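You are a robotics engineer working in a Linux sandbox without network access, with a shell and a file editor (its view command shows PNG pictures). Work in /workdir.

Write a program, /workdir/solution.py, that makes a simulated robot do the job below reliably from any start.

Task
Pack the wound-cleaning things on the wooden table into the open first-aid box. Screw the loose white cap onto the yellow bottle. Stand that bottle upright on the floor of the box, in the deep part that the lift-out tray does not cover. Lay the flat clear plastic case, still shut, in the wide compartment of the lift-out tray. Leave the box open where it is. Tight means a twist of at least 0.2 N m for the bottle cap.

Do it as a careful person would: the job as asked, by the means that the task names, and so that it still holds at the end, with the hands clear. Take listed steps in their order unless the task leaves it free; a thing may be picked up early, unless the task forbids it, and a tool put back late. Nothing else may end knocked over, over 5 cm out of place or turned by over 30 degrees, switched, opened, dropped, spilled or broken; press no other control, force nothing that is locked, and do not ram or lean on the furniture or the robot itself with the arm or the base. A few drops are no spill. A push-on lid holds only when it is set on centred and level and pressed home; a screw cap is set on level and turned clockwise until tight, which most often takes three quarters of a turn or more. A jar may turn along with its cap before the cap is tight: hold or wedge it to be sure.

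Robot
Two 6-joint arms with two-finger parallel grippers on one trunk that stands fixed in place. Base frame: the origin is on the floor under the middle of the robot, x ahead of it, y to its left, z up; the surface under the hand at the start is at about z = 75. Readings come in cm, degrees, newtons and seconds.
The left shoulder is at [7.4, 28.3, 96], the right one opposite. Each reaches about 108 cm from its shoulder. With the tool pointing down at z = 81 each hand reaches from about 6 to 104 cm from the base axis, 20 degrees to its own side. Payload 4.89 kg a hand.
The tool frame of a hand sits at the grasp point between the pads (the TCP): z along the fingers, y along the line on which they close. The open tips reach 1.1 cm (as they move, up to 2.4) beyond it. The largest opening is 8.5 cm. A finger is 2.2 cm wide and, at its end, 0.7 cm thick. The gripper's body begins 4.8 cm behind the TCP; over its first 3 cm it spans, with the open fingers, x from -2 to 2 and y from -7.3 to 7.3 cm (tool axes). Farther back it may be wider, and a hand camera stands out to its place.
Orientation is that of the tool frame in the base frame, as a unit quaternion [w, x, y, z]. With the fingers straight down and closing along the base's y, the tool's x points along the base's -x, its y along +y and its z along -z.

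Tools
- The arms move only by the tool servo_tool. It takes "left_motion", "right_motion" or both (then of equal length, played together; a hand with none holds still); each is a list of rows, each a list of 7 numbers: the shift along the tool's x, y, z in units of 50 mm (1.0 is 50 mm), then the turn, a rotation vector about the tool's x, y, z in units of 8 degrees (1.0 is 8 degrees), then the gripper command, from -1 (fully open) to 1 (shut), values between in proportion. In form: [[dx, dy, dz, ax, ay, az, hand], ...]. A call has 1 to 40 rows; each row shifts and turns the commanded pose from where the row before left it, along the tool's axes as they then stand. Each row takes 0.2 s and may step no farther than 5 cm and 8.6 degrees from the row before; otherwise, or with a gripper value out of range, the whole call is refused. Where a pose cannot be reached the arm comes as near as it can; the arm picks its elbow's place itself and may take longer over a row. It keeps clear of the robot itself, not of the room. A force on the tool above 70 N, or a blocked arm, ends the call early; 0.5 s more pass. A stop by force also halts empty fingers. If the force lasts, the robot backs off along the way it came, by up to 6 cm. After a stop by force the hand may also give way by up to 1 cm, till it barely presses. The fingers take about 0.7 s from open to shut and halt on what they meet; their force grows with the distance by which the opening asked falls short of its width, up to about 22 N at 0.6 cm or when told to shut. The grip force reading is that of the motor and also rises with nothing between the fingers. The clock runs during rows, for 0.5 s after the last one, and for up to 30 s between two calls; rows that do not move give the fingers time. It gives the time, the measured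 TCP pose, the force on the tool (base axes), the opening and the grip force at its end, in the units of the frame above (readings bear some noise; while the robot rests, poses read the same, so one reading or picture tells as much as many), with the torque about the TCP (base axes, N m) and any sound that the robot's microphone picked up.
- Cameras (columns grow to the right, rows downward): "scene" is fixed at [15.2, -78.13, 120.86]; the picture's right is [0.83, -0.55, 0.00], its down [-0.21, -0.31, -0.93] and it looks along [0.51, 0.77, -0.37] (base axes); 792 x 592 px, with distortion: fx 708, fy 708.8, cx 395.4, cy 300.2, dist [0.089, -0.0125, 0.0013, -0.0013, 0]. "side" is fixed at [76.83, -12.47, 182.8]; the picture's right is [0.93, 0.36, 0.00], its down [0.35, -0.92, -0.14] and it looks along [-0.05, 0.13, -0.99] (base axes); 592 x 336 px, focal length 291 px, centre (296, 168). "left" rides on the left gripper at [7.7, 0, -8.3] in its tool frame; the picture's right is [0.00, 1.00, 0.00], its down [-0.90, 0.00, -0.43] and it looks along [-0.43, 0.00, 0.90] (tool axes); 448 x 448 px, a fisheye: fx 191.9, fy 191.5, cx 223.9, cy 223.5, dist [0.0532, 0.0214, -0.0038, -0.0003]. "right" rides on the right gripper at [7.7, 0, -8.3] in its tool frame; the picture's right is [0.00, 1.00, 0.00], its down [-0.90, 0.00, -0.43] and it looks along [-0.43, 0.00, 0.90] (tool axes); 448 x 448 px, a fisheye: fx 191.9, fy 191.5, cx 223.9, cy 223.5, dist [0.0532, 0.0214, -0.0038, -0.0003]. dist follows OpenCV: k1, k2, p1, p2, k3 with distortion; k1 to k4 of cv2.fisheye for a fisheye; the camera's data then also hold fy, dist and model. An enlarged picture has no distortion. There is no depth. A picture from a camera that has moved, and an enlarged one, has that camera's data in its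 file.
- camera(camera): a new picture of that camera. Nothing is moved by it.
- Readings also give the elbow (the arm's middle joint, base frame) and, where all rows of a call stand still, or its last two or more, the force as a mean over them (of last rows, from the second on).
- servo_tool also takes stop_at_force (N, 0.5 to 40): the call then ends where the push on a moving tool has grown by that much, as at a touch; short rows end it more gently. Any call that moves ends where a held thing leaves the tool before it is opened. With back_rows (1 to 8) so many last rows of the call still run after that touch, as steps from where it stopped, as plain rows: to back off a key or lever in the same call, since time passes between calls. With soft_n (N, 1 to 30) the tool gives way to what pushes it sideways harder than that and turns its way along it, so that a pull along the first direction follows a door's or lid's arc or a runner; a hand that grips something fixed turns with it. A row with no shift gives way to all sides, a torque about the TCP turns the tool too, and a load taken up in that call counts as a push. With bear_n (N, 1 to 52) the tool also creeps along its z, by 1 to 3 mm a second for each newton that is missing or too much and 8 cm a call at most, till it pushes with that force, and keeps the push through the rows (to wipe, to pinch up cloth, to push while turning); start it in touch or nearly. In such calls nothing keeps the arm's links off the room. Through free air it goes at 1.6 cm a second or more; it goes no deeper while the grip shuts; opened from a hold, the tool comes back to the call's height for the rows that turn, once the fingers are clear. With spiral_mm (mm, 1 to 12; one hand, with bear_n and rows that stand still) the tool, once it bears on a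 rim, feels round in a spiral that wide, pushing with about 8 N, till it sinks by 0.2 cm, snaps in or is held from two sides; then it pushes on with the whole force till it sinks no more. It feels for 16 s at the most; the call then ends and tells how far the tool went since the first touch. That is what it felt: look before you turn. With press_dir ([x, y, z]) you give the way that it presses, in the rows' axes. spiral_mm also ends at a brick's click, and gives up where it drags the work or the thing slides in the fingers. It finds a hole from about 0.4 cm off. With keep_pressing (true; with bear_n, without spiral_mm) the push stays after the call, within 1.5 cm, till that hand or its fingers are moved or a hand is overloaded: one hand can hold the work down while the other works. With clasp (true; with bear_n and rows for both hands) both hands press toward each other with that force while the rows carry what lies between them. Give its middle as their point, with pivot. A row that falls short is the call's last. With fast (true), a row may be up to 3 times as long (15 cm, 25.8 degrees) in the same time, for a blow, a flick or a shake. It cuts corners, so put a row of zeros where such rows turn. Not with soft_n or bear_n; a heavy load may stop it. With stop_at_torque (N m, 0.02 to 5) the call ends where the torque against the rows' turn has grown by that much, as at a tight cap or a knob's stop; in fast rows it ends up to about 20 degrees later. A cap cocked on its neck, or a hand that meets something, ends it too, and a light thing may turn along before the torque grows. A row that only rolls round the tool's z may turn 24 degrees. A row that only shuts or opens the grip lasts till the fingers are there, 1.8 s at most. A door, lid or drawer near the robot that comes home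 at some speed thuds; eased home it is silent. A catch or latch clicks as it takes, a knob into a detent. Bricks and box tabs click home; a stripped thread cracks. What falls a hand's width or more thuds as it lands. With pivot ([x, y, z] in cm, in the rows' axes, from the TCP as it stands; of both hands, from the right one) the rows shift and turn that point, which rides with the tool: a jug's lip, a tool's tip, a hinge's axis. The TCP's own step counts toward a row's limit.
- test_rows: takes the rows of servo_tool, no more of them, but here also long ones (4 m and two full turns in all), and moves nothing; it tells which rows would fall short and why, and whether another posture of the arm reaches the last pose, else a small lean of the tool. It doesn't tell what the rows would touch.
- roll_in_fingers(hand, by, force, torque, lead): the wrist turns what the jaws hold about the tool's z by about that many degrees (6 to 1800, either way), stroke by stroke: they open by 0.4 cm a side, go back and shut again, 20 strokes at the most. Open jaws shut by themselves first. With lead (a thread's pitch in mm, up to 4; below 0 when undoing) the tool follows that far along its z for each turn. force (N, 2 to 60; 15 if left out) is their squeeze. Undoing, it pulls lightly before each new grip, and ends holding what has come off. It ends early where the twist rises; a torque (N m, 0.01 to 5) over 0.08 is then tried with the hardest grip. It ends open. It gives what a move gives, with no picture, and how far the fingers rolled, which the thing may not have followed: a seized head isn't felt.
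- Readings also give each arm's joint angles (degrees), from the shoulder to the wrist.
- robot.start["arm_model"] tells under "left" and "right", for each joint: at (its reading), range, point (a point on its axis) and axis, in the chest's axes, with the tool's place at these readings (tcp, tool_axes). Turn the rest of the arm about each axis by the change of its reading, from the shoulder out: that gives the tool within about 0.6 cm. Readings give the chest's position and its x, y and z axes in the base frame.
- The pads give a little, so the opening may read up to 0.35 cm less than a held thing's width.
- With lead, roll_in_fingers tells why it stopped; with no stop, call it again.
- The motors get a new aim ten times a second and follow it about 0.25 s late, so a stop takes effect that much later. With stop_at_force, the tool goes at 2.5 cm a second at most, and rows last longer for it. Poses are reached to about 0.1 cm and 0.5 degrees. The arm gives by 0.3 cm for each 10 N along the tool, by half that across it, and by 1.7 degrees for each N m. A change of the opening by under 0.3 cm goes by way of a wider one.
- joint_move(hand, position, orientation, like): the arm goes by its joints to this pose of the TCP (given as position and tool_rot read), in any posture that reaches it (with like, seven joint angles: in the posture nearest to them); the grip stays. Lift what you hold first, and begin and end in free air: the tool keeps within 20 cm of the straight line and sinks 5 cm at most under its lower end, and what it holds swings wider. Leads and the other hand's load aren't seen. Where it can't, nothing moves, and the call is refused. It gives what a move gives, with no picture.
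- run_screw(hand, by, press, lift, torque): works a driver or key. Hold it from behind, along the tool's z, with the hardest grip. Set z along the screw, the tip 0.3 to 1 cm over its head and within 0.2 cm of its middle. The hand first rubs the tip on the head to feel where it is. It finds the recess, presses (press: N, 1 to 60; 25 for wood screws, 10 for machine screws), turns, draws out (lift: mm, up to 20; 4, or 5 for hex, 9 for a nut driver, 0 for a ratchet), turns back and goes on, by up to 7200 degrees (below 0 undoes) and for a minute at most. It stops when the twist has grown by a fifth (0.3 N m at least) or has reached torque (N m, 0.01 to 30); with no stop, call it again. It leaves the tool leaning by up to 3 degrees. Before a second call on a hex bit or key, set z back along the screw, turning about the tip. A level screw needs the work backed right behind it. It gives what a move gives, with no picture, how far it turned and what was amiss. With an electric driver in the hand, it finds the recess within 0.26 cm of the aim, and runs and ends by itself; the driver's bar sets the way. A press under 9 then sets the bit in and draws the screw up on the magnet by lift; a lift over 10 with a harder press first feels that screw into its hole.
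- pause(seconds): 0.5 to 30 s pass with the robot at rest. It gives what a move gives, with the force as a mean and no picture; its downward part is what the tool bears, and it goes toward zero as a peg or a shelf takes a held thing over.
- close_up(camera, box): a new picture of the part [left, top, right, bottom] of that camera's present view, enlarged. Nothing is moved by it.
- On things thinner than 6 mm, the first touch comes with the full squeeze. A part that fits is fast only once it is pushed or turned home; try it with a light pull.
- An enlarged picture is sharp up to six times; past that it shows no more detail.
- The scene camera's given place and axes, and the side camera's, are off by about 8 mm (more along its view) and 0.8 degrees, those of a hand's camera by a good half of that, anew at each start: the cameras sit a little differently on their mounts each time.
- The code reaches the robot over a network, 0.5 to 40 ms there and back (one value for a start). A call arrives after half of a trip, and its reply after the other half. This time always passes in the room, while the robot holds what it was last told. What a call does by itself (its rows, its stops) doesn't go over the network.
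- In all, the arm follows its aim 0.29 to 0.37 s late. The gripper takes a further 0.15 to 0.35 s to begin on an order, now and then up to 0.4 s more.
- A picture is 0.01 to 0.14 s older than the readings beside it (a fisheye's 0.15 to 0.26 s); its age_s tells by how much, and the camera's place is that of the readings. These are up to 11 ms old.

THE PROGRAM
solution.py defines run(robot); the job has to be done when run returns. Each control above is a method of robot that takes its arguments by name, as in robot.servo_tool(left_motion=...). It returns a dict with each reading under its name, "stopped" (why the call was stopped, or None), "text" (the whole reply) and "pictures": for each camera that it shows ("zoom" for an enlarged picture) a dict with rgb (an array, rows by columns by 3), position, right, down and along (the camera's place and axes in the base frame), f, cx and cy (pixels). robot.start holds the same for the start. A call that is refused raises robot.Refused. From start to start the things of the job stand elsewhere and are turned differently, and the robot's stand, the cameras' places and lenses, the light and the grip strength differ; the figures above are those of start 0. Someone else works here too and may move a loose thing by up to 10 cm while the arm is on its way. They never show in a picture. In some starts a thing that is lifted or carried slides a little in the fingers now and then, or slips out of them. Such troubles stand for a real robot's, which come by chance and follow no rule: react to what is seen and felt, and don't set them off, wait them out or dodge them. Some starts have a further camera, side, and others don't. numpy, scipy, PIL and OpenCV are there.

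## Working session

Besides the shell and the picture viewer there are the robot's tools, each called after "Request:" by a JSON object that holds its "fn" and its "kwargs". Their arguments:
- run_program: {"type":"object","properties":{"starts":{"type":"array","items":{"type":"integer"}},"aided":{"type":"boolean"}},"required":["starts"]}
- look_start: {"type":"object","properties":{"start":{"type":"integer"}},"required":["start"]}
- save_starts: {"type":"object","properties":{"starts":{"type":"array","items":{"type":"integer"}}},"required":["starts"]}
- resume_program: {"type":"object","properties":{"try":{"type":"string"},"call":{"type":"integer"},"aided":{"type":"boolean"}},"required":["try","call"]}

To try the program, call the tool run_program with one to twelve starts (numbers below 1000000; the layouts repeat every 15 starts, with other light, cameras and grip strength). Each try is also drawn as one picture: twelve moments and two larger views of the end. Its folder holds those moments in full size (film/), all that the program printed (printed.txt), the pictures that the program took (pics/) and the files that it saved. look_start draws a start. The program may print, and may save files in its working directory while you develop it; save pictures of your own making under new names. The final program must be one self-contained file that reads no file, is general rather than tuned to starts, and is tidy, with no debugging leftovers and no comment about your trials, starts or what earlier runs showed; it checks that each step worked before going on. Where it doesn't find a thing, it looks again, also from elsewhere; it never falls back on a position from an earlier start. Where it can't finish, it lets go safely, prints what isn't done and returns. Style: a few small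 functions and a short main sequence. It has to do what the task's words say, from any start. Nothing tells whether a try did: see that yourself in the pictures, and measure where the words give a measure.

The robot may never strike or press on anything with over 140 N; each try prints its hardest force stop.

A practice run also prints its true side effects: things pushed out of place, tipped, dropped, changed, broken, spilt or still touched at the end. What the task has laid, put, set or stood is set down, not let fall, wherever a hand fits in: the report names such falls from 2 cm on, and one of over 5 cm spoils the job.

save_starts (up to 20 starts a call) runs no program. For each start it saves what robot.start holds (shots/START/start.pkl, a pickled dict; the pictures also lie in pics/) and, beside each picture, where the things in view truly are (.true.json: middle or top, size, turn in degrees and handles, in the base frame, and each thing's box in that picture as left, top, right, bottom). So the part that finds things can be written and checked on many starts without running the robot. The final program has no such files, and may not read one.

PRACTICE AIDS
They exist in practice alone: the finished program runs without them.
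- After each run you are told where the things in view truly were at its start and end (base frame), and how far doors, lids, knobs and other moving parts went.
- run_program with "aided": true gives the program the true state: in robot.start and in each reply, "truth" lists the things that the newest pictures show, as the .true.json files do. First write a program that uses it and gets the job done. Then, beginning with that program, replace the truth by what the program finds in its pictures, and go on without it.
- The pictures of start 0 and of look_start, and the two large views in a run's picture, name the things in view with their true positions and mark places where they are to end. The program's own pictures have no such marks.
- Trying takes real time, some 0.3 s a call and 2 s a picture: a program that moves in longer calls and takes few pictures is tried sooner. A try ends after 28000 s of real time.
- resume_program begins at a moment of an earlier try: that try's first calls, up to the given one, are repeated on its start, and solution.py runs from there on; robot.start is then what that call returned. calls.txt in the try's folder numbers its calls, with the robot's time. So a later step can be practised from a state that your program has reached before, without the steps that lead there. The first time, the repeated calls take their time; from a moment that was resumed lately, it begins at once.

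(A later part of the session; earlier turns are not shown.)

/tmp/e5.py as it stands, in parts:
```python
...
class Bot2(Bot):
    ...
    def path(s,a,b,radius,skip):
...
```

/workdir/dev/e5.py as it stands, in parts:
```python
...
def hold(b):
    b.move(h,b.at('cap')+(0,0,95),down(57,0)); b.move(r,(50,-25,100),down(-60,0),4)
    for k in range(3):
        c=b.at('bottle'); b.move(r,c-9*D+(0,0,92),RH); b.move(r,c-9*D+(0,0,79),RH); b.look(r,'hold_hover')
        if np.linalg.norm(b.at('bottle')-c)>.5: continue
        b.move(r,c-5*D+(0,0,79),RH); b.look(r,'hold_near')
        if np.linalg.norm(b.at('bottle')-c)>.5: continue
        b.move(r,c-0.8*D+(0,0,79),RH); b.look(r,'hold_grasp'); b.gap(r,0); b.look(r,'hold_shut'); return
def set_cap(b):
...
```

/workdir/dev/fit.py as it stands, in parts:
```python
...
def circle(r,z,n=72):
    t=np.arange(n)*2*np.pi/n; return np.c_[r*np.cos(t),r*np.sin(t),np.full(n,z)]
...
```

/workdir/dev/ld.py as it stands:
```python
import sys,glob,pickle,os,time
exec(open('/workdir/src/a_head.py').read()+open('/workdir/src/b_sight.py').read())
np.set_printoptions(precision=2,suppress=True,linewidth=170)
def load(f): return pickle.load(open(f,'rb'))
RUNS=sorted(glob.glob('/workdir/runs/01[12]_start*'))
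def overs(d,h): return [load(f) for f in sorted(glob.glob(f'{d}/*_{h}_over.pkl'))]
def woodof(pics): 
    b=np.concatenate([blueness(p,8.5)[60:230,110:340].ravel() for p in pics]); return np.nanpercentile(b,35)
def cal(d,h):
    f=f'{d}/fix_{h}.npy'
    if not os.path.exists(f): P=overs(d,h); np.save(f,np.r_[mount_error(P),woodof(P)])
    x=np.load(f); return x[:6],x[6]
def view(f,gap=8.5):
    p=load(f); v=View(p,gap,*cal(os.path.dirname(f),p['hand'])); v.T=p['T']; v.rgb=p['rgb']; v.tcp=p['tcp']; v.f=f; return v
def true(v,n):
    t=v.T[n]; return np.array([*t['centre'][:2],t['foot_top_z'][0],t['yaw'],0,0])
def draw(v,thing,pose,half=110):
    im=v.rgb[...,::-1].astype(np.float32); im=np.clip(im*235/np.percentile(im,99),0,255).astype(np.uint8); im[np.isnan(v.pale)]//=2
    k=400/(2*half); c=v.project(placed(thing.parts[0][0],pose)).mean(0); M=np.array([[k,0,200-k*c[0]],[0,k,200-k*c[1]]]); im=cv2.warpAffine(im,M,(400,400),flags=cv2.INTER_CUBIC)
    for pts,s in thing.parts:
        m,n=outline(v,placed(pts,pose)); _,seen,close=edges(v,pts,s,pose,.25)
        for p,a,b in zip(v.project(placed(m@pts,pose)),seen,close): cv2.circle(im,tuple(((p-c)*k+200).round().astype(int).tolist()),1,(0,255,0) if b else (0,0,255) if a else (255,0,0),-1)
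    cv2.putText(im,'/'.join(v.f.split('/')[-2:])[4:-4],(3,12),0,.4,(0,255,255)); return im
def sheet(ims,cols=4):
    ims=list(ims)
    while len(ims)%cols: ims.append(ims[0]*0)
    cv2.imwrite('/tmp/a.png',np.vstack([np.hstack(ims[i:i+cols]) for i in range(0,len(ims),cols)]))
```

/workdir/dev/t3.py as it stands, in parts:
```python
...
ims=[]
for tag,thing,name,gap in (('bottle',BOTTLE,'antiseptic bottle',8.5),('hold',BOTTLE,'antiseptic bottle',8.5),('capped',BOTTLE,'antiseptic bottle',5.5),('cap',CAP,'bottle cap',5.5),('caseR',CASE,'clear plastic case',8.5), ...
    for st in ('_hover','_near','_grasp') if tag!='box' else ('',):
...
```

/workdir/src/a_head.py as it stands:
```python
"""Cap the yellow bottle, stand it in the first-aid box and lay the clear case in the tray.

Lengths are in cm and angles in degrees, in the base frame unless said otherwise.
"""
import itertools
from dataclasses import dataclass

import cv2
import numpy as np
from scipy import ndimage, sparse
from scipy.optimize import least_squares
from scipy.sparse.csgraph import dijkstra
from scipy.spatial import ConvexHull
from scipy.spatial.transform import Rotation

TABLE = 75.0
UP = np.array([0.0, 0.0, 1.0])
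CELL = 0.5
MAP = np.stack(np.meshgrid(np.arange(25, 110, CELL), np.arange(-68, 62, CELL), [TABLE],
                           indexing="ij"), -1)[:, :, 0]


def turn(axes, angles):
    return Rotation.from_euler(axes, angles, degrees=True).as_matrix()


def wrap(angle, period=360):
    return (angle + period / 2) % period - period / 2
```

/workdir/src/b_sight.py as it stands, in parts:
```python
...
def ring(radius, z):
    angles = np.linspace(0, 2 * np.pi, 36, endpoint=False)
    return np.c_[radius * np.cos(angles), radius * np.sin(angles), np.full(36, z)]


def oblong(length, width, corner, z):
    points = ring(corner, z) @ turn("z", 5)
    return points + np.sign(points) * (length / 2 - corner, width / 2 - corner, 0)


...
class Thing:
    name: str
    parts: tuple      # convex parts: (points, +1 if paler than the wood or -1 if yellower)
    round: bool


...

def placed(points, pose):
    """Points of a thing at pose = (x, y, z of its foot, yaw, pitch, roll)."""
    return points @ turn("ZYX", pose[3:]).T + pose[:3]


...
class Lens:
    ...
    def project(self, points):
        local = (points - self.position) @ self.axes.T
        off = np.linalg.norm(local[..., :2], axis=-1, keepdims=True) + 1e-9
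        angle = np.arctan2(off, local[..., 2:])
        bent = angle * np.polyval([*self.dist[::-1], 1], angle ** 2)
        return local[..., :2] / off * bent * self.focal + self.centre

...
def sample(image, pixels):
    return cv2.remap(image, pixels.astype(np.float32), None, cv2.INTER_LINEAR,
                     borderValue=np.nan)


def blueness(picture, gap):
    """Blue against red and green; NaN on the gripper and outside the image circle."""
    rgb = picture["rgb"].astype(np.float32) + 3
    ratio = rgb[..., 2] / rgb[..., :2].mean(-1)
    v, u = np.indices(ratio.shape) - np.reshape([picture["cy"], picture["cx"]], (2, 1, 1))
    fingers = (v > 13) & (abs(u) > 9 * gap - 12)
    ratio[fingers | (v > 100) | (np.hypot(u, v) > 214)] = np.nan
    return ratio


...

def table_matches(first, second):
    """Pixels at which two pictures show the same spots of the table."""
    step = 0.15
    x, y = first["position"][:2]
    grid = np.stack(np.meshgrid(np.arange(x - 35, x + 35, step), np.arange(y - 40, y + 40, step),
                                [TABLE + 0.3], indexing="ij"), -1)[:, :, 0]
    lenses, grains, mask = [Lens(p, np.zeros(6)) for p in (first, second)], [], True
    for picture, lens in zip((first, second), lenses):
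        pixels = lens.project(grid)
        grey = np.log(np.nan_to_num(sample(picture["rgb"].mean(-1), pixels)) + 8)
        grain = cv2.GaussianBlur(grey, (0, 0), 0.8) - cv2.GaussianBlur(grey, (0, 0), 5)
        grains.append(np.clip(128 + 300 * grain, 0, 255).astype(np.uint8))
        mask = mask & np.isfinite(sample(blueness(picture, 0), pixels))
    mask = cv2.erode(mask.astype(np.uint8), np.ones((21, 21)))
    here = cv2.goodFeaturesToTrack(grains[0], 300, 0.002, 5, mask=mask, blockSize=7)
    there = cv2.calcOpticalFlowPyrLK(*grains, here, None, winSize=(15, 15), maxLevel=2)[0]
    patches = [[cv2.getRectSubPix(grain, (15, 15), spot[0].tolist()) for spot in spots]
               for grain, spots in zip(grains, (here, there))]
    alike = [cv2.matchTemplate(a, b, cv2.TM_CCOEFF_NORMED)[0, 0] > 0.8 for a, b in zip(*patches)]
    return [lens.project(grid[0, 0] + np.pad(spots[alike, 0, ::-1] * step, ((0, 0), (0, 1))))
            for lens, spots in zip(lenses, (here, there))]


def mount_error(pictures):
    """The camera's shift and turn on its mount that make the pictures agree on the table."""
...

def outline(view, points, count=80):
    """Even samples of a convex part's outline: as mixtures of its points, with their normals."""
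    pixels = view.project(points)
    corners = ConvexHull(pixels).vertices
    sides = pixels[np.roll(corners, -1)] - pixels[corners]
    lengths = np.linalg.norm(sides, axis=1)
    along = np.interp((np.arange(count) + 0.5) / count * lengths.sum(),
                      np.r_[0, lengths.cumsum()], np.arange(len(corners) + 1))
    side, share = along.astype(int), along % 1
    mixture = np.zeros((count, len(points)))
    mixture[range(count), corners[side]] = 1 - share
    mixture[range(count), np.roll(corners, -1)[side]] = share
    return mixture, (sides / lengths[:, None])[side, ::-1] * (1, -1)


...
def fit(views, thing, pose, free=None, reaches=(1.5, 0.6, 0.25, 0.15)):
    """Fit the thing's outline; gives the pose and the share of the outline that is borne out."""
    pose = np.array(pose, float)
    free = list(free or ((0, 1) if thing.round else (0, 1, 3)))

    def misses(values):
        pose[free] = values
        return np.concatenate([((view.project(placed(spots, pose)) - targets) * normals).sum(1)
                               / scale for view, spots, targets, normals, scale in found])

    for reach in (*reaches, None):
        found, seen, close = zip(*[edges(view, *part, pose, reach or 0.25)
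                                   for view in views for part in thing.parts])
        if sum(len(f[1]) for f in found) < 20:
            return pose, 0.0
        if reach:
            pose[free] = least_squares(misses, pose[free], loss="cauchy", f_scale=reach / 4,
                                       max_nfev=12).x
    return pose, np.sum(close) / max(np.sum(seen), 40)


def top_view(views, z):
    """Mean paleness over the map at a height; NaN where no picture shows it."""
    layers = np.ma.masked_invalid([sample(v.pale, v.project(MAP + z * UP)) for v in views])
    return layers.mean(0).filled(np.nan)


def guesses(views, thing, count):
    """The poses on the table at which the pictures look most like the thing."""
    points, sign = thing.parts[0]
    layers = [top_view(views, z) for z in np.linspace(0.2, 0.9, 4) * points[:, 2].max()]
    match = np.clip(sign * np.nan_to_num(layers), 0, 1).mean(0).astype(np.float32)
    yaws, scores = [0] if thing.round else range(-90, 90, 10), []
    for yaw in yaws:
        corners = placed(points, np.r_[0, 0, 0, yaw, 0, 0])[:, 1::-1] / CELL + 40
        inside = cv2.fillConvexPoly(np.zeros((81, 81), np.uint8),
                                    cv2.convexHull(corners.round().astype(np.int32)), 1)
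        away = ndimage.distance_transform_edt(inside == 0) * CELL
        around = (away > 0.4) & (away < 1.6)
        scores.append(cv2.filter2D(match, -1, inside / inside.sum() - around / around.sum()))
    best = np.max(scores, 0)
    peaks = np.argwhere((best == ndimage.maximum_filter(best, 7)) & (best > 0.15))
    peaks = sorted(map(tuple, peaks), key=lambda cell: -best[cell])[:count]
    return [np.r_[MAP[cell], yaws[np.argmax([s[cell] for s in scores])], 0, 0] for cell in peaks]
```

View /tmp/a.png

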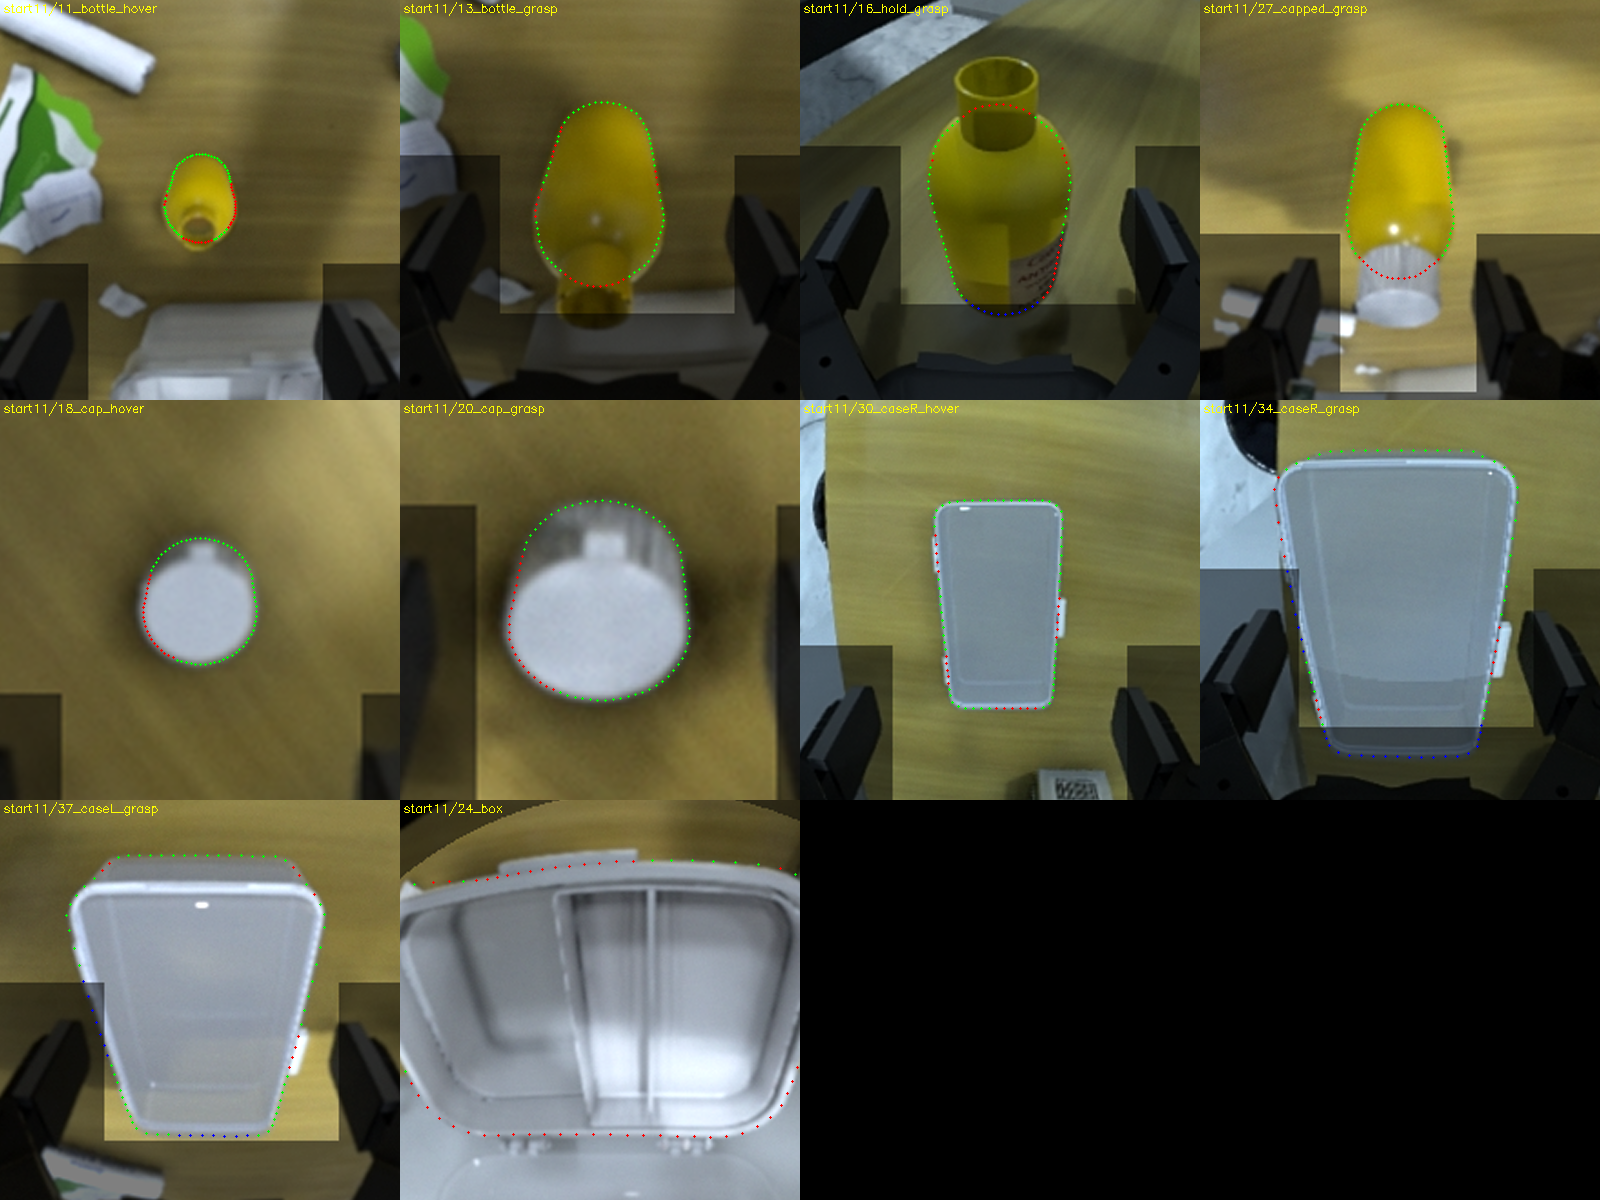

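```bash
cd /workdir; cat > dev/t4.py <<'E'
exec(open('/workdir/dev/ld.py').read())
ims=[]
for d,tag in ((RUNS[0],'bottle_near'),(RUNS[6],'bottle_near'),(RUNS[4],'hold_near'),(RUNS[7],'bover')):
    v=view(glob.glob(f'{d}/*_{tag}.pkl')[0]); rgb=cv2.GaussianBlur(v.rgb.astype(np.float32),(0,0),.7)+3; rg=rgb[...,0]/rgb[...,1]; w=np.median(rg[abs(v.pale)<.15])
    c=lambda a:cv2.resize(a[110:330,114:334],(400,400),interpolation=cv2.INTER_NEAREST)
    cm=lambda a:cv2.applyColorMap(np.clip(np.nan_to_num(a)*127+128,0,255).astype(np.uint8),cv2.COLORMAP_TURBO)
    ims.append([c(np.clip(v.rgb[...,::-1]*1.5,0,255).astype(np.uint8)),c(cm(v.pale)),c(cm((rg/w-1)*5))]); print(w)
sheet([i[k] for k in range(3) for i in ims])
E
python3 dev/t4.py
```

```text
1.1049486
1.0530798
0.98648906
1.0546005
```

View /tmp/a.png

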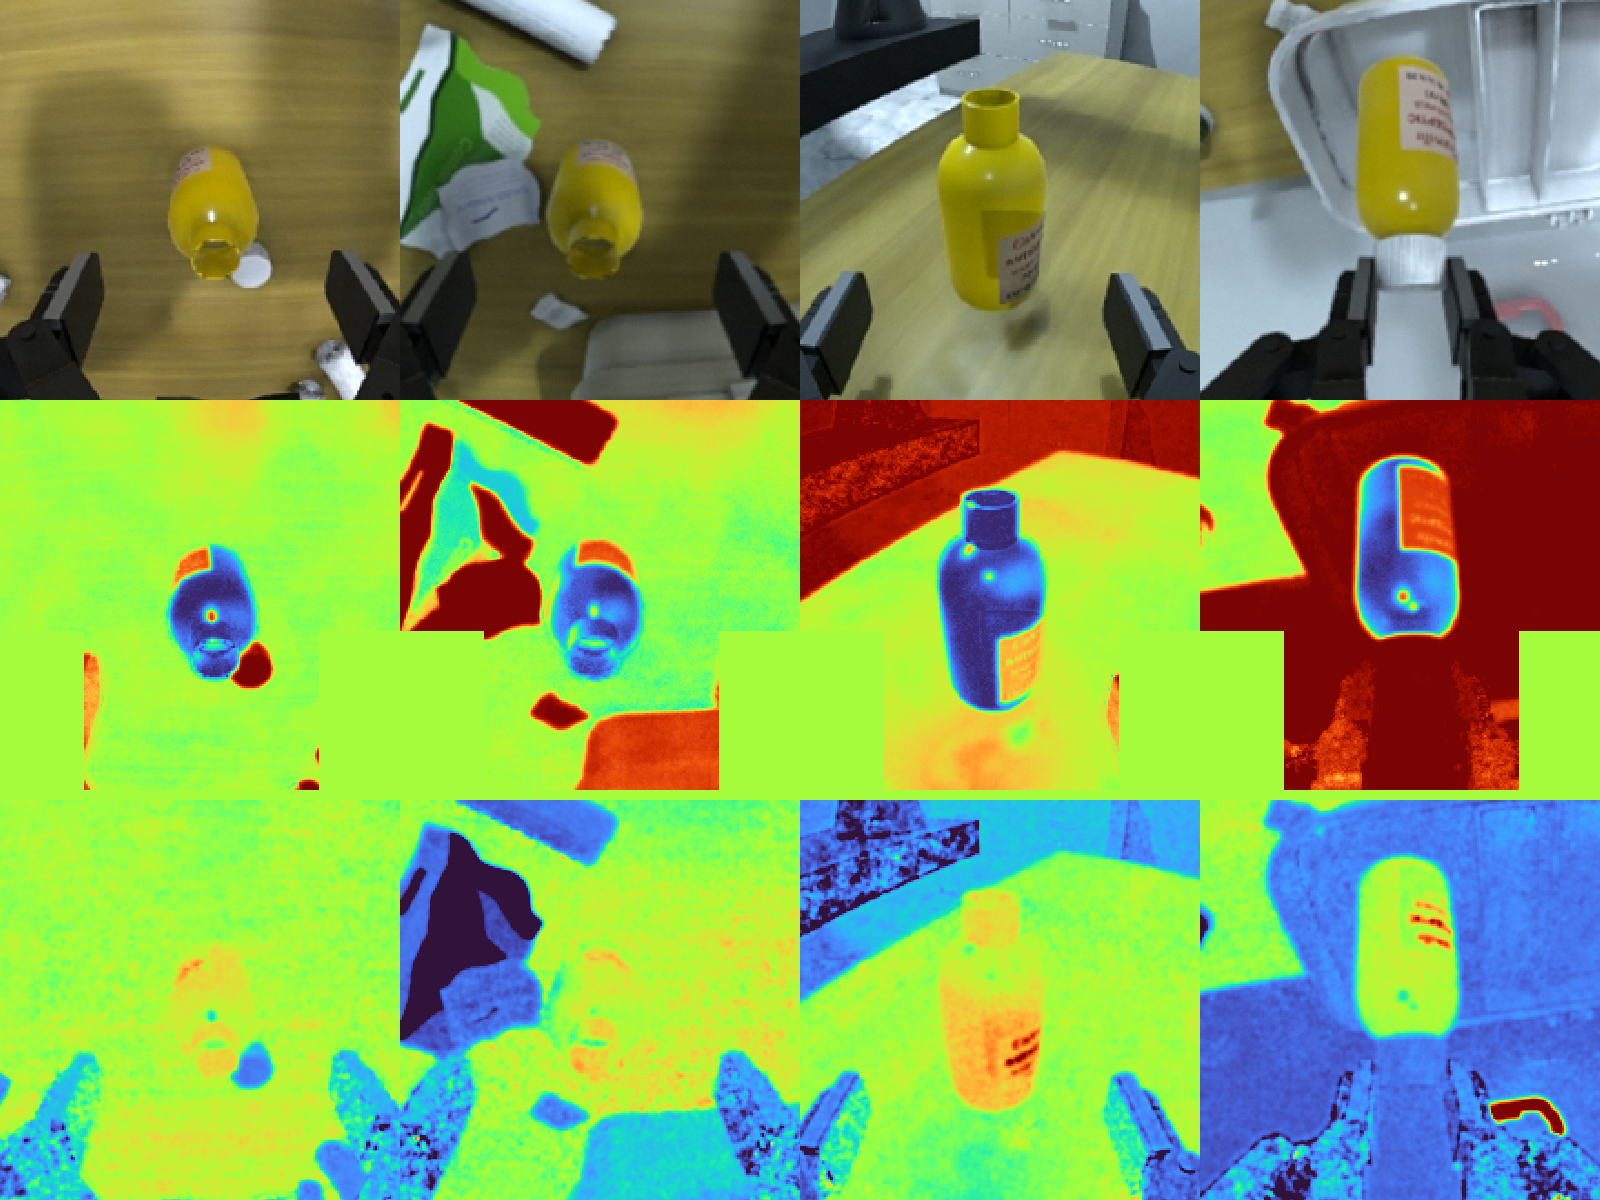

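```bash
cd /workdir; python3 - <<'E'
s=open('src/b_sight.py').read()
s=s.replace('''    parts: tuple      # convex parts: (points, +1 if paler than the wood or -1 if yellower)''','''    parts: tuple      # convex parts, the largest first: (points, "pale" or "yellow")''')
a=s.index('BODY = '); b=s.index('def placed')
s=s[:a]+'''def lathed(*profile):
    return np.vstack([ring(radius, z) for radius, z in profile])


BODY = (lathed((1.7, 0), (2.11, 0.5), (2.11, 6.0), (1.8, 7.0), (1.1, 7.8)), "yellow")
BOTTLE = Thing("bottle", (BODY, (lathed((0.97, 7.8), (0.97, 9.5)), "yellow")), True)
CAPPED = Thing("capped bottle", (BODY, (lathed((1.4, 8.05), (1.4, 9.8)), "pale")), True)
CAP = Thing("cap", ((lathed((1.4, 0), (1.4, 1.75)), "pale"),), True)
CASE = Thing("case", ((np.vstack([oblong(11.7, 5.8, 0.8, 0), oblong(12.05, 6.13, 0.8, 2.3),
                                  oblong(12.05, 6.13, 0.8, 2.75)]), "pale"),), False)
BOX = Thing("box", ((np.vstack([oblong(14, 21.5, 3, 0), oblong(17.5, 25.3, 4.2, 9.5),
                                oblong(17.5, 25.3, 4.2, 10.05)]), "pale"),), False)


'''+s[b:]
a=s.index('def blueness'); b=s.index('def table_matches')
s=s[:a]+'''def unhidden(picture, gap):
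    """The pixels that lie inside the image circle and clear of the gripper."""
    v, u = np.indices(picture["rgb"].shape[:2]) - np.c_[[picture["cy"], picture["cx"]]][..., None]
    fingers = (v > 13) & (abs(u) > 9 * gap - 10)
    return ~fingers & (v < 100) & (np.hypot(u, v) < 214)


def hues(picture):
    """Blue against red and green, and red against green."""
    red, green, blue = np.moveaxis(picture["rgb"].astype(np.float32) + 3, -1, 0)
    return np.stack([2 * blue / (red + green), red / green], -1)


def wood_hues(pictures):
    middle = np.concatenate([hues(p)[60:230, 110:340].reshape(-1, 2) for p in pictures])
    warm = middle[middle[:, 0] < 1.2 * np.percentile(middle[:, 0], 30)]
    return np.median(warm, 0)


class View(Lens):
    """A picture as two images that are 0 on the wood: pale things and the yellow bottle."""

    def __init__(self, picture, gap, fix, wood):
        super().__init__(picture, fix)
        pale, red = np.moveaxis(hues(picture) / wood - 1, -1, 0)
        red = cv2.GaussianBlur(red, (0, 0), 1.2)
        label = np.clip(pale, 0, 0.6) * np.clip((red + 0.06) / 0.05, 0, 1)
        yellow = np.maximum(np.clip(-pale, 0, 0.6) * (red > -0.2), label)
        yellow = ndimage.grey_closing(yellow, 5)
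        hidden = np.where(unhidden(picture, gap), 0, np.nan)
        self.images = {"pale": np.float32(pale + hidden), "yellow": np.float32(yellow / 0.6 + hidden)}


'''+s[b:]
s=s.replace("mask = mask & np.isfinite(sample(blueness(picture, 0), pixels))","mask = mask & (sample(np.float32(unhidden(picture, 0)), pixels) == 1)")
a=s.index('def outline'); b=s.index('def fit')
s=s[:a]+'''def outline(view, thing, pose):
    """For each part: its colour, spots on the thing's outline, and the outline's normals there."""
    pixels = [view.project(placed(points, pose)) for points, _ in thing.parts]
    hulls = [ConvexHull(p) for p in pixels]
    spacing = sum(hull.area for hull in hulls) / 100
    for (points, colour), hull in zip(thing.parts, hulls):
        corners = np.r_[hull.vertices, hull.vertices[0]]
        sides = np.diff(hull.points[corners], axis=0)
        lengths = np.linalg.norm(sides, axis=1, keepdims=True)
        along = np.interp(np.arange(spacing / 2, hull.area, spacing),
                          np.r_[0, lengths.cumsum()], range(len(corners)))
        side, share = along.astype(int), along[:, None] % 1
        spots = points[corners[side]] * (1 - share) + points[corners[side + 1]] * share
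        normals = (sides / lengths)[side, ::-1] * (1, -1)
        at = np.c_[view.project(placed(spots, pose)), np.ones(len(spots))]
        free = np.all([(at @ h.equations.T).max(1) > (-9 if h is hull else 1) for h in hulls], 0)
        if free.any():
            yield colour, spots[free], normals[free]


def edges(view, colour, spots, normals, pose, reach):
    """The picture's edges within reach of these spots; which spots show, and which lie on one."""
    pixels = view.project(placed(spots, pose))
    scale = view.focal[0] / np.linalg.norm(placed(spots, pose) - view.position, axis=1).mean()
    steps = np.arange(-reach * scale - 4, reach * scale + 4, 0.25)
    profiles = sample(view.images[colour], pixels[:, None] + steps[:, None] * normals[:, None])
    slopes = -4 * ndimage.gaussian_filter1d(profiles, 4, axis=1, order=1, truncate=2.5)[:, 10:-10]
    steps = steps[10:-10]
    seen = np.isfinite(slopes[:, len(steps) // 2])
    slopes = np.nan_to_num(slopes) * (1 - 0.4 * (steps / steps[0]) ** 2)
    offsets, found = steps[slopes.argmax(1)], seen & (slopes.max(1) > 0.07)
    targets = pixels + offsets[:, None] * normals
    close = found & (abs(offsets) < 0.5 + 0.08 * scale)
    return (view, spots[found], targets[found], normals[found], scale), seen.sum(), close.sum()


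'''+s[b:]
s=s.replace('''        found, seen, close = zip(*[edges(view, *part, pose, reach or 0.25)
                                   for view in views for part in thing.parts])''','''        found, seen, close = zip(*[edges(view, *part, pose, reach or 0.3)
                                   for view in views for part in outline(view, thing, pose)])''')
s=s.replace("np.sum(close) / max(np.sum(seen), 40)","sum(close) / max(sum(seen), 40)")
s=s.replace("def top_view(views, z):","def top_view(views, colour, z):").replace("Mean paleness over the map at a height","Mean of an image over the map at a height")
s=s.replace("layers = np.ma.masked_invalid([sample(v.pale, v.project(MAP + z * UP)) for v in views])\n    return layers.mean(0).filled(np.nan)","layers = [sample(view.images[colour], view.project(MAP + z * UP)) for view in views]\n    return np.ma.masked_invalid(layers).mean(0).filled(np.nan)")
s=s.replace("points, sign = thing.parts[0]","points, colour = thing.parts[0]").replace("top_view(views, z) for","top_view(views, colour, z) for").replace("sign * np.nan_to_num","np.nan_to_num")
open('src/b_sight.py','w').write(s)
s=open('dev/ld.py').read()
a=s.index('def woodof'); b=s.index('def view')
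s=s[:a]+'''def cal(d,h):
    f=f'{d}/fix_{h}.npy'
    if not os.path.exists(f): np.save(f,mount_error(overs(d,h)))
    if (d,h) not in WOOD: WOOD[d,h]=wood_hues(overs(d,h))
    return np.load(f)[:6],WOOD[d,h]
WOOD={}
'''+s[b:]
s=s.replace("np.isnan(v.pale)","np.isnan(v.images['pale'])")
a=s.index("    for pts,s in thing.parts:"); b=s.index("    cv2.putText")
s=s[:a]+'''    for col,sp,n in outline(v,thing,pose):
        (_,_,tg,_,_),_,_=edges(v,col,sp,n,pose,.3)
        for p in tg: cv2.circle(im,tuple(((p-c)*k+200).round().astype(int).tolist()),1,(0,255,0),-1)
        for p in v.project(placed(sp,pose)): cv2.circle(im,tuple(((p-c)*k+200).round().astype(int).tolist()),1,(0,0,255),-1)
'''+s[b:]
open('dev/ld.py','w').write(s)
E
sed -i "s/('capped',BOTTLE/('capped',CAPPED/" dev/t3.py
cat > dev/t5.py <<'E'
exec(open('/workdir/dev/ld.py').read())
def shape(make,x,sets):
    x=np.array(x,float); D=[]
    for tag,name,gap in sets:
        for d in RUNS[::2]:
            for f in glob.glob(f'{d}/*_{tag}.pkl')[:1]:
                v=view(f,gap); T=true(v,name); T[3]+=90*(name=='first-aid box'); D.append([v,T,tag])
    for it in range(5):
        J=[];r=[]
        for e in D:
            th=make(x,e[2]); p,s=fit([e[0]],th,e[1],reaches=(.6,.3,.15)); 
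            if s<.25: continue
            if FIXPOSE: p=e[1]
            for k,(col,sp,n) in enumerate(outline(e[0],th,p)):
                (v,sp,tg,n,sc),_,_=edges(e[0],col,sp,n,p,.3)
                def res(x2,dp=0):
                    out=[]
                    P=[q for c,q,m in outline(v,make(x2,e[2]),p+dp)]
                    if k>=len(P): return np.zeros(len(tg))
                    H=ConvexHull(v.project(placed(make(x2,e[2]).parts[k][0],p+dp))).equations
                    return (np.c_[tg,np.ones(len(tg))]@H.T).max(1)/sc
                r0=res(x); r.append(r0); J.append(np.array([(res(x+.02*d)-r0)/.02 for d in np.eye(len(x))]).T)
        r=np.concatenate(r); J=np.vstack(J); w=1/(1+(r/.06)**2)
        x-=np.linalg.solve(J.T@(w[:,None]*J)+2*np.eye(len(x)),J.T@(w*r))
    print(x,np.median(abs(r)))
FIXPOSE=True
def bot(x,tag):
    B=(lathed((x[0],0),(x[1],.5),(x[2],6.0),(x[3],6.8),(x[4],7.4),(x[5],7.9)),'yellow')
    return Thing('b',(B,(lathed((x[8],x[9]),(x[8],x[10])),'pale') if 'capped' in tag else (lathed((x[6],7.8),(x[6],x[7])),'yellow')),True)
shape(bot,[1.7,2.11,2.11,1.9,1.5,1.1,.97,9.5,1.4,8.05,9.8],[(t,'antiseptic bottle',8.5 if 'capp' not in t else 5.5) for t in ('bottle_near','bottle_grasp','hold_hover','hold_grasp','capped_hover','capped_grasp')])
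FIXPOSE=False
shape(lambda x,t:Thing('c',((lathed((x[0],0),(x[0],x[1])),'pale'),),True),[1.4,1.75],[(t,'bottle cap',5.5) for t in ('cap_hover','cap_near','cap_grasp')])
FIXPOSE=True
shape(lambda x,t:Thing('c',((np.vstack([oblong(x[0],x[1],.8,0),oblong(x[2],x[3],x[4],2.3),oblong(x[2],x[3],x[4],x[5])]),'pale'),),False),[11.7,5.8,12.05,6.13,.8,2.75],[(t,'clear plastic case',8.5) for t in ('caseR_hover','caseR_grasp','caseL_hover','caseL_grasp')])
shape(lambda x,t:Thing('c',((np.vstack([oblong(14,21.5,3,0),oblong(x[0],x[1],x[2],9.5),oblong(x[0],x[1],x[2],10.05)])+(x[3],x[4],0),'pale'),),False),[17.5,25.3,4.2,-.45,.2],[(t,'first-aid box',5.5) for t in ('box','bdone','ldone')])
E
time python3 dev/t5.py
```

```text
[1.96 2.15 2.14 1.91 1.51 0.98 0.97 9.38 1.42 8.04 9.7 ] 0.059475235967368215
[1.44 1.68] 0.016207918010722598
[11.98  5.97 12.27  6.38  1.    2.64] 0.0959105256082837
[17.58 25.53  4.59 -0.45  0.08] 0.0952988560355251
real	0m29.554s
user	0m28.716s
sys	0m1.024s
```

```bash
cd /workdir; python3 - <<'E'
s=open('src/b_sight.py').read()
a=s.index('BODY = '); b=s.index('def placed')
s=s[:a]+'''BODY = (lathed((1.95, 0), (2.15, 0.5), (2.15, 6), (1.9, 6.8), (1.5, 7.4), (1, 7.9)), "yellow")
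BOTTLE = Thing("bottle", (BODY, (lathed((0.97, 7.8), (0.97, 9.4)), "yellow")), True)
CAPPED = Thing("capped bottle", (BODY, (lathed((1.43, 8.05), (1.43, 9.7)), "pale")), True)
CAP = Thing("cap", ((lathed((1.44, 0), (1.44, 1.7)), "pale"),), True)
CASE = Thing("case", ((np.vstack([oblong(11.95, 5.95, 0.8, 0), oblong(12.25, 6.3, 1, 2.3),
                                  oblong(12.25, 6.3, 1, 2.65)]), "pale"),), False)
BOX = Thing("box", ((np.vstack([oblong(14, 21.5, 3, 0), oblong(17.6, 25.5, 4.6, 9.5),
                                oblong(17.6, 25.5, 4.6, 10.05)]), "pale"),), False)


'''+s[b:]
open('src/b_sight.py','w').write(s)
E
python3 dev/t3.py; cat > dev/t6.py <<'E'
exec(open('/workdir/dev/ld.py').read())
for thing,name,h in ((BOTTLE,'antiseptic bottle','left'),(CAP,'bottle cap','left'),(CASE,'clear plastic case','right'),(BOX,'first-aid box','left')):
    for d in RUNS:
        V=[view(f) for f in sorted(glob.glob(f'{d}/*_{h}_over.pkl'))]; t=time.time()
        T=true(view(glob.glob(f'{d}/*_box.pkl')[0]) if thing is BOX else V[-1],name); T[3]+=90*(thing is BOX)
        out=[]
        for g in guesses(V,thing,4):
            p,s=fit(V,thing,g); e=np.linalg.norm((p-T)[:2]); out.append(f'*{np.linalg.norm((g-T)[:2]):.1f}>{e:.2f} {s:.2f}' if e<1.5 else f'({p[0]:.0f},{p[1]:.0f}) {s:.2f}')
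        print(thing.name,d[-7:],' | '.join(out),round(time.time()-t,1))
E
python3 dev/t6.py
```

```text
bottle_hover mean [0.01 0.06 0.  ] sd [0.07 0.09 0.  ] max [0.13 0.24 0.  ] support [0.68 0.75 0.84] t 0.08
bottle_near mean [-0.01  0.03  0.  ] sd [0.07 0.07 0.  ] max [0.12 0.19 0.  ] support [0.75 0.79 0.9 ] t 0.06
bottle_grasp mean [-0.06  0.04  0.  ] sd [0.1  0.05 0.  ] max [0.2  0.12 0.  ] support [0.61 0.74 0.88] t 0.06
hold_hover mean [-0.    0.04  0.  ] sd [0.06 0.07 0.  ] max [0.09 0.15 0.  ] support [0.93 0.94 0.98] t 0.07
hold_near mean [-0.03  0.06  0.  ] sd [0.06 0.07 0.  ] max [0.13 0.16 0.  ] support [0.93 0.95 0.96] t 0.05
hold_grasp mean [0.04 0.08 0.  ] sd [0.07 0.07 0.  ] max [0.16 0.16 0.  ] support [0.68 0.85 0.96] t 0.06
capped_hover mean [0.02 0.01 0.  ] sd [0.09 0.07 0.  ] max [0.23 0.14 0.  ] support [0.85 0.87 0.93] t 0.06
capped_near mean [0.   0.01 0.  ] sd [0.09 0.06 0.  ] max [0.16 0.14 0.  ] support [0.79 0.79 0.94] t 0.06
capped_grasp mean [-0.04  0.02  0.  ] sd [0.07 0.06 0.  ] max [0.15 0.15 0.  ] support [0.86 0.87 0.95] t 0.06
cap_hover mean [0.1  0.05 0.  ] sd [0.06 0.04 0.  ] max [0.19 0.13 0.  ] support [1. 1. 1.] t 0.05
cap_near mean [0.09 0.08 0.  ] sd [0.06 0.04 0.  ] max [0.17 0.15 0.  ] support [0.98 1.   1.  ] t 0.05
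cap_grasp mean [0.09 0.1  0.  ] sd [0.07 0.04 0.  ] max [0.19 0.17 0.  ] support [0.98 0.99 1.  ] t 0.05
caseR_hover mean [-0.03  0.01  0.15] sd [0.06 0.12 0.36] max [0.11 0.21 0.58] support [0.83 0.83 0.84] t 0.05
caseR_near mean [0.03 0.02 0.22] sd [0.09 0.11 0.34] max [0.2  0.23 0.57] support [0.65 0.81 0.9 ] t 0.06
caseR_grasp mean [0.01 0.02 0.22] sd [0.07 0.12 0.35] max [0.12 0.25 0.63] support [0.74 0.75 0.88] t 0.06
caseL_hover mean [-0.03  0.03 -0.03] sd [0.07 0.11 0.74] max [0.13 0.28 2.36] support [0.41 0.84 0.87] t 0.06
caseL_near mean [0.02 0.05 0.05] sd [0.09 0.14 1.03] max [0.32 0.41 3.52] support [0.33 0.9  0.92] t 0.06
caseL_grasp mean [0.04 0.07 0.19] sd [0.09 0.15 1.19] max [0.3  0.48 4.25] support [0.3  0.83 0.88] t 0.06
box mean [-0.44  0.02 -0.2 ] sd [0.12 0.07 0.43] max [0.58 0.14 0.86] support [0.25 0.26 0.36] t 0.07
bottle _start1 *0.4>0.03 0.80 | (84,33) 0.20 0.4
bottle _start2 *1.0>0.16 0.86 | (84,34) 0.24 0.4
bottle _start3 *0.6>0.13 0.87 | (79,25) 0.25 0.4
bottle start10 *0.2>0.06 0.71 | (84,34) 0.21 0.4
bottle start11 *0.4>0.28 0.75 | (84,34) 0.21 0.4
bottle start12 *0.2>0.03 0.88 | (85,26) 0.19 0.4
bottle start13 *0.3>0.21 0.66 | (83,28) 0.16 | (90,29) 0.00 0.4
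bottle start14 *0.7>0.11 0.93 | (85,26) 0.27 0.4
bottle _start4 *0.9>0.04 0.93 | (79,33) 0.17 | (81,32) 0.20 0.6
bottle _start5 *0.1>0.16 0.60 | (84,34) 0.20 0.4
bottle _start7 *0.2>0.19 0.73 | (79,34) 0.20 | (77,29) 0.17 0.6
bottle _start8 *0.3>0.10 0.72 | (84,34) 0.18 0.4
bottle _start9 *1.1>0.09 0.93 | (79,39) 0.20 | (81,37) 0.18 0.6
cap _start1 *0.1>0.14 0.95 | (64,3) 0.52 | (83,1) 0.42 | (68,-13) 0.56 0.5
cap _start2 *0.1>0.16 0.96 | (64,3) 0.54 | (83,1) 0.44 | (68,-13) 0.55 0.5
cap _start3 *0.1>0.08 0.95 | (83,-5) 0.38 | (64,-2) 0.56 | (73,26) 0.56 0.5
cap start10 *0.1>0.19 0.95 | (83,1) 0.42 | (64,3) 0.50 | (59,-6) 0.63 0.5
cap start11 *0.1>0.26 0.94 | (64,3) 0.52 | (83,1) 0.44 | (59,-6) 0.62 0.5
cap start12 *0.1>0.15 1.00 | (69,-2) 0.52 | (78,26) 0.59 | (87,-4) 0.43 0.5
cap start13 *0.1>0.12 0.93 | (64,-2) 0.54 | (83,-5) 0.41 | (73,26) 0.56 0.5
cap start14 *0.1>0.07 1.00 | (69,-2) 0.56 | (87,-4) 0.44 | (77,26) 0.46 0.5
cap _start4 (78,0) 0.37 | *0.1>0.13 0.88 | (59,3) 0.46 | (54,-6) 0.68 0.5
cap _start5 *0.1>0.08 1.00 | (64,3) 0.47 | (83,1) 0.42 | (59,-6) 0.64 0.5
cap _start7 (78,0) 0.33 | (59,3) 0.46 | *0.1>0.14 0.86 | (54,-6) 0.63 0.5
cap _start8 *0.1>0.11 0.95 | (64,3) 0.48 | (83,1) 0.43 | (59,-6) 0.62 0.5
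cap _start9 (78,6) 0.42 | (54,-1) 0.60 | (59,8) 0.33 | *0.1>0.24 0.92 0.5
case _start1 *0.3>0.30 0.99 | (66,-23) 0.26 | (76,-5) 0.23 | (94,42) 0.00 0.7
case _start2 *0.2>0.22 0.78 | (67,-24) 0.29 | (94,42) 0.00 | (76,-5) 0.23 0.7
case _start3 *0.4>0.10 1.00 | (66,-28) 0.13 | (95,-49) 0.28 | (91,-47) 0.75 0.8
case start10 *0.3>0.14 0.97 | (65,-26) 0.13 | (94,42) 0.00 | (75,-5) 0.22 0.7
case start11 *0.4>0.25 0.99 | (65,-26) 0.13 | (92,40) 0.00 | (75,-5) 0.23 0.7
case start12 (70,-31) 0.17 | *0.2>0.20 0.84 | (111,-35) 0.32 | (111,-9) 0.31 0.7
case start13 *0.1>0.21 1.00 | (65,-31) 0.15 | (92,32) 0.35 | (92,-50) 0.36 0.7
case start14 *0.6>0.10 0.95 | (71,-31) 0.34 | (111,-7) 0.35 | (92,-71) 0.26 0.7
case _start4 *0.4>0.24 0.82 | (61,-23) 0.27 | (90,-45) 0.23 | (69,-4) 0.15 0.9
case _start5 *0.5>0.12 0.94 | (67,-24) 0.14 | (75,-5) 0.23 | (94,43) 0.00 0.7
case _start7 *0.4>0.17 0.90 | (61,-23) 0.27 | (70,-4) 0.19 | (93,42) 0.00 0.7
case _start8 *0.9>0.07 1.00 | (93,42) 0.00 | (66,-23) 0.26 | (76,-5) 0.23 0.7
case _start9 *0.4>0.18 0.86 | (61,-18) 0.30 | (91,-4) 0.30 | (92,39) 0.00 0.7
box _start1 (84,62) 0.00 | (84,58) 0.00 | (89,14) 0.16 | (90,20) 0.15 0.6
box _start2 (86,62) 0.00 | (87,13) 0.12 | (65,-8) 0.21 | (89,19) 0.15 0.7
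box _start3 (84,60) 0.00 | *2.4>0.33 0.57 | (91,15) 0.16 | (84,53) 0.00 0.6
box start10 (85,61) 0.00 | (87,15) 0.25 | *3.7>0.33 0.58 | (89,20) 0.16 0.7
box start11 (84,62) 0.00 | (87,15) 0.32 | *3.0>0.33 0.58 | (104,2) 0.00 0.6
box start12 (86,62) 0.00 | (92,8) 0.21 | (99,13) 0.45 | (91,12) 0.15 0.7
box start13 (86,60) 0.00 | (86,58) 0.00 | (84,54) 0.00 | (91,15) 0.17 0.5
box start14 (84,62) 0.00 | *3.2>0.35 0.58 | (100,18) 0.26 | (96,15) 0.19 0.7
box _start4 (84,62) 0.00 | (85,21) 0.13 | *2.6>0.34 0.55 | (82,15) 0.15 0.7
box _start5 (84,62) 0.00 | (88,13) 0.17 | (90,20) 0.15 | (107,1) 0.00 0.6
box _start7 *3.3>0.45 0.56 | (83,14) 0.17 | (84,19) 0.12 | (25,-14) 0.00 0.7
box _start8 (86,61) 0.00 | *2.9>1.08 0.29 | *3.7>0.44 0.55 | (104,2) 0.00 0.6
box _start9 *2.2>0.39 0.62 | (25,-12) 0.00 | (25,-17) 0.00 | (85,24) 0.12 0.6
```

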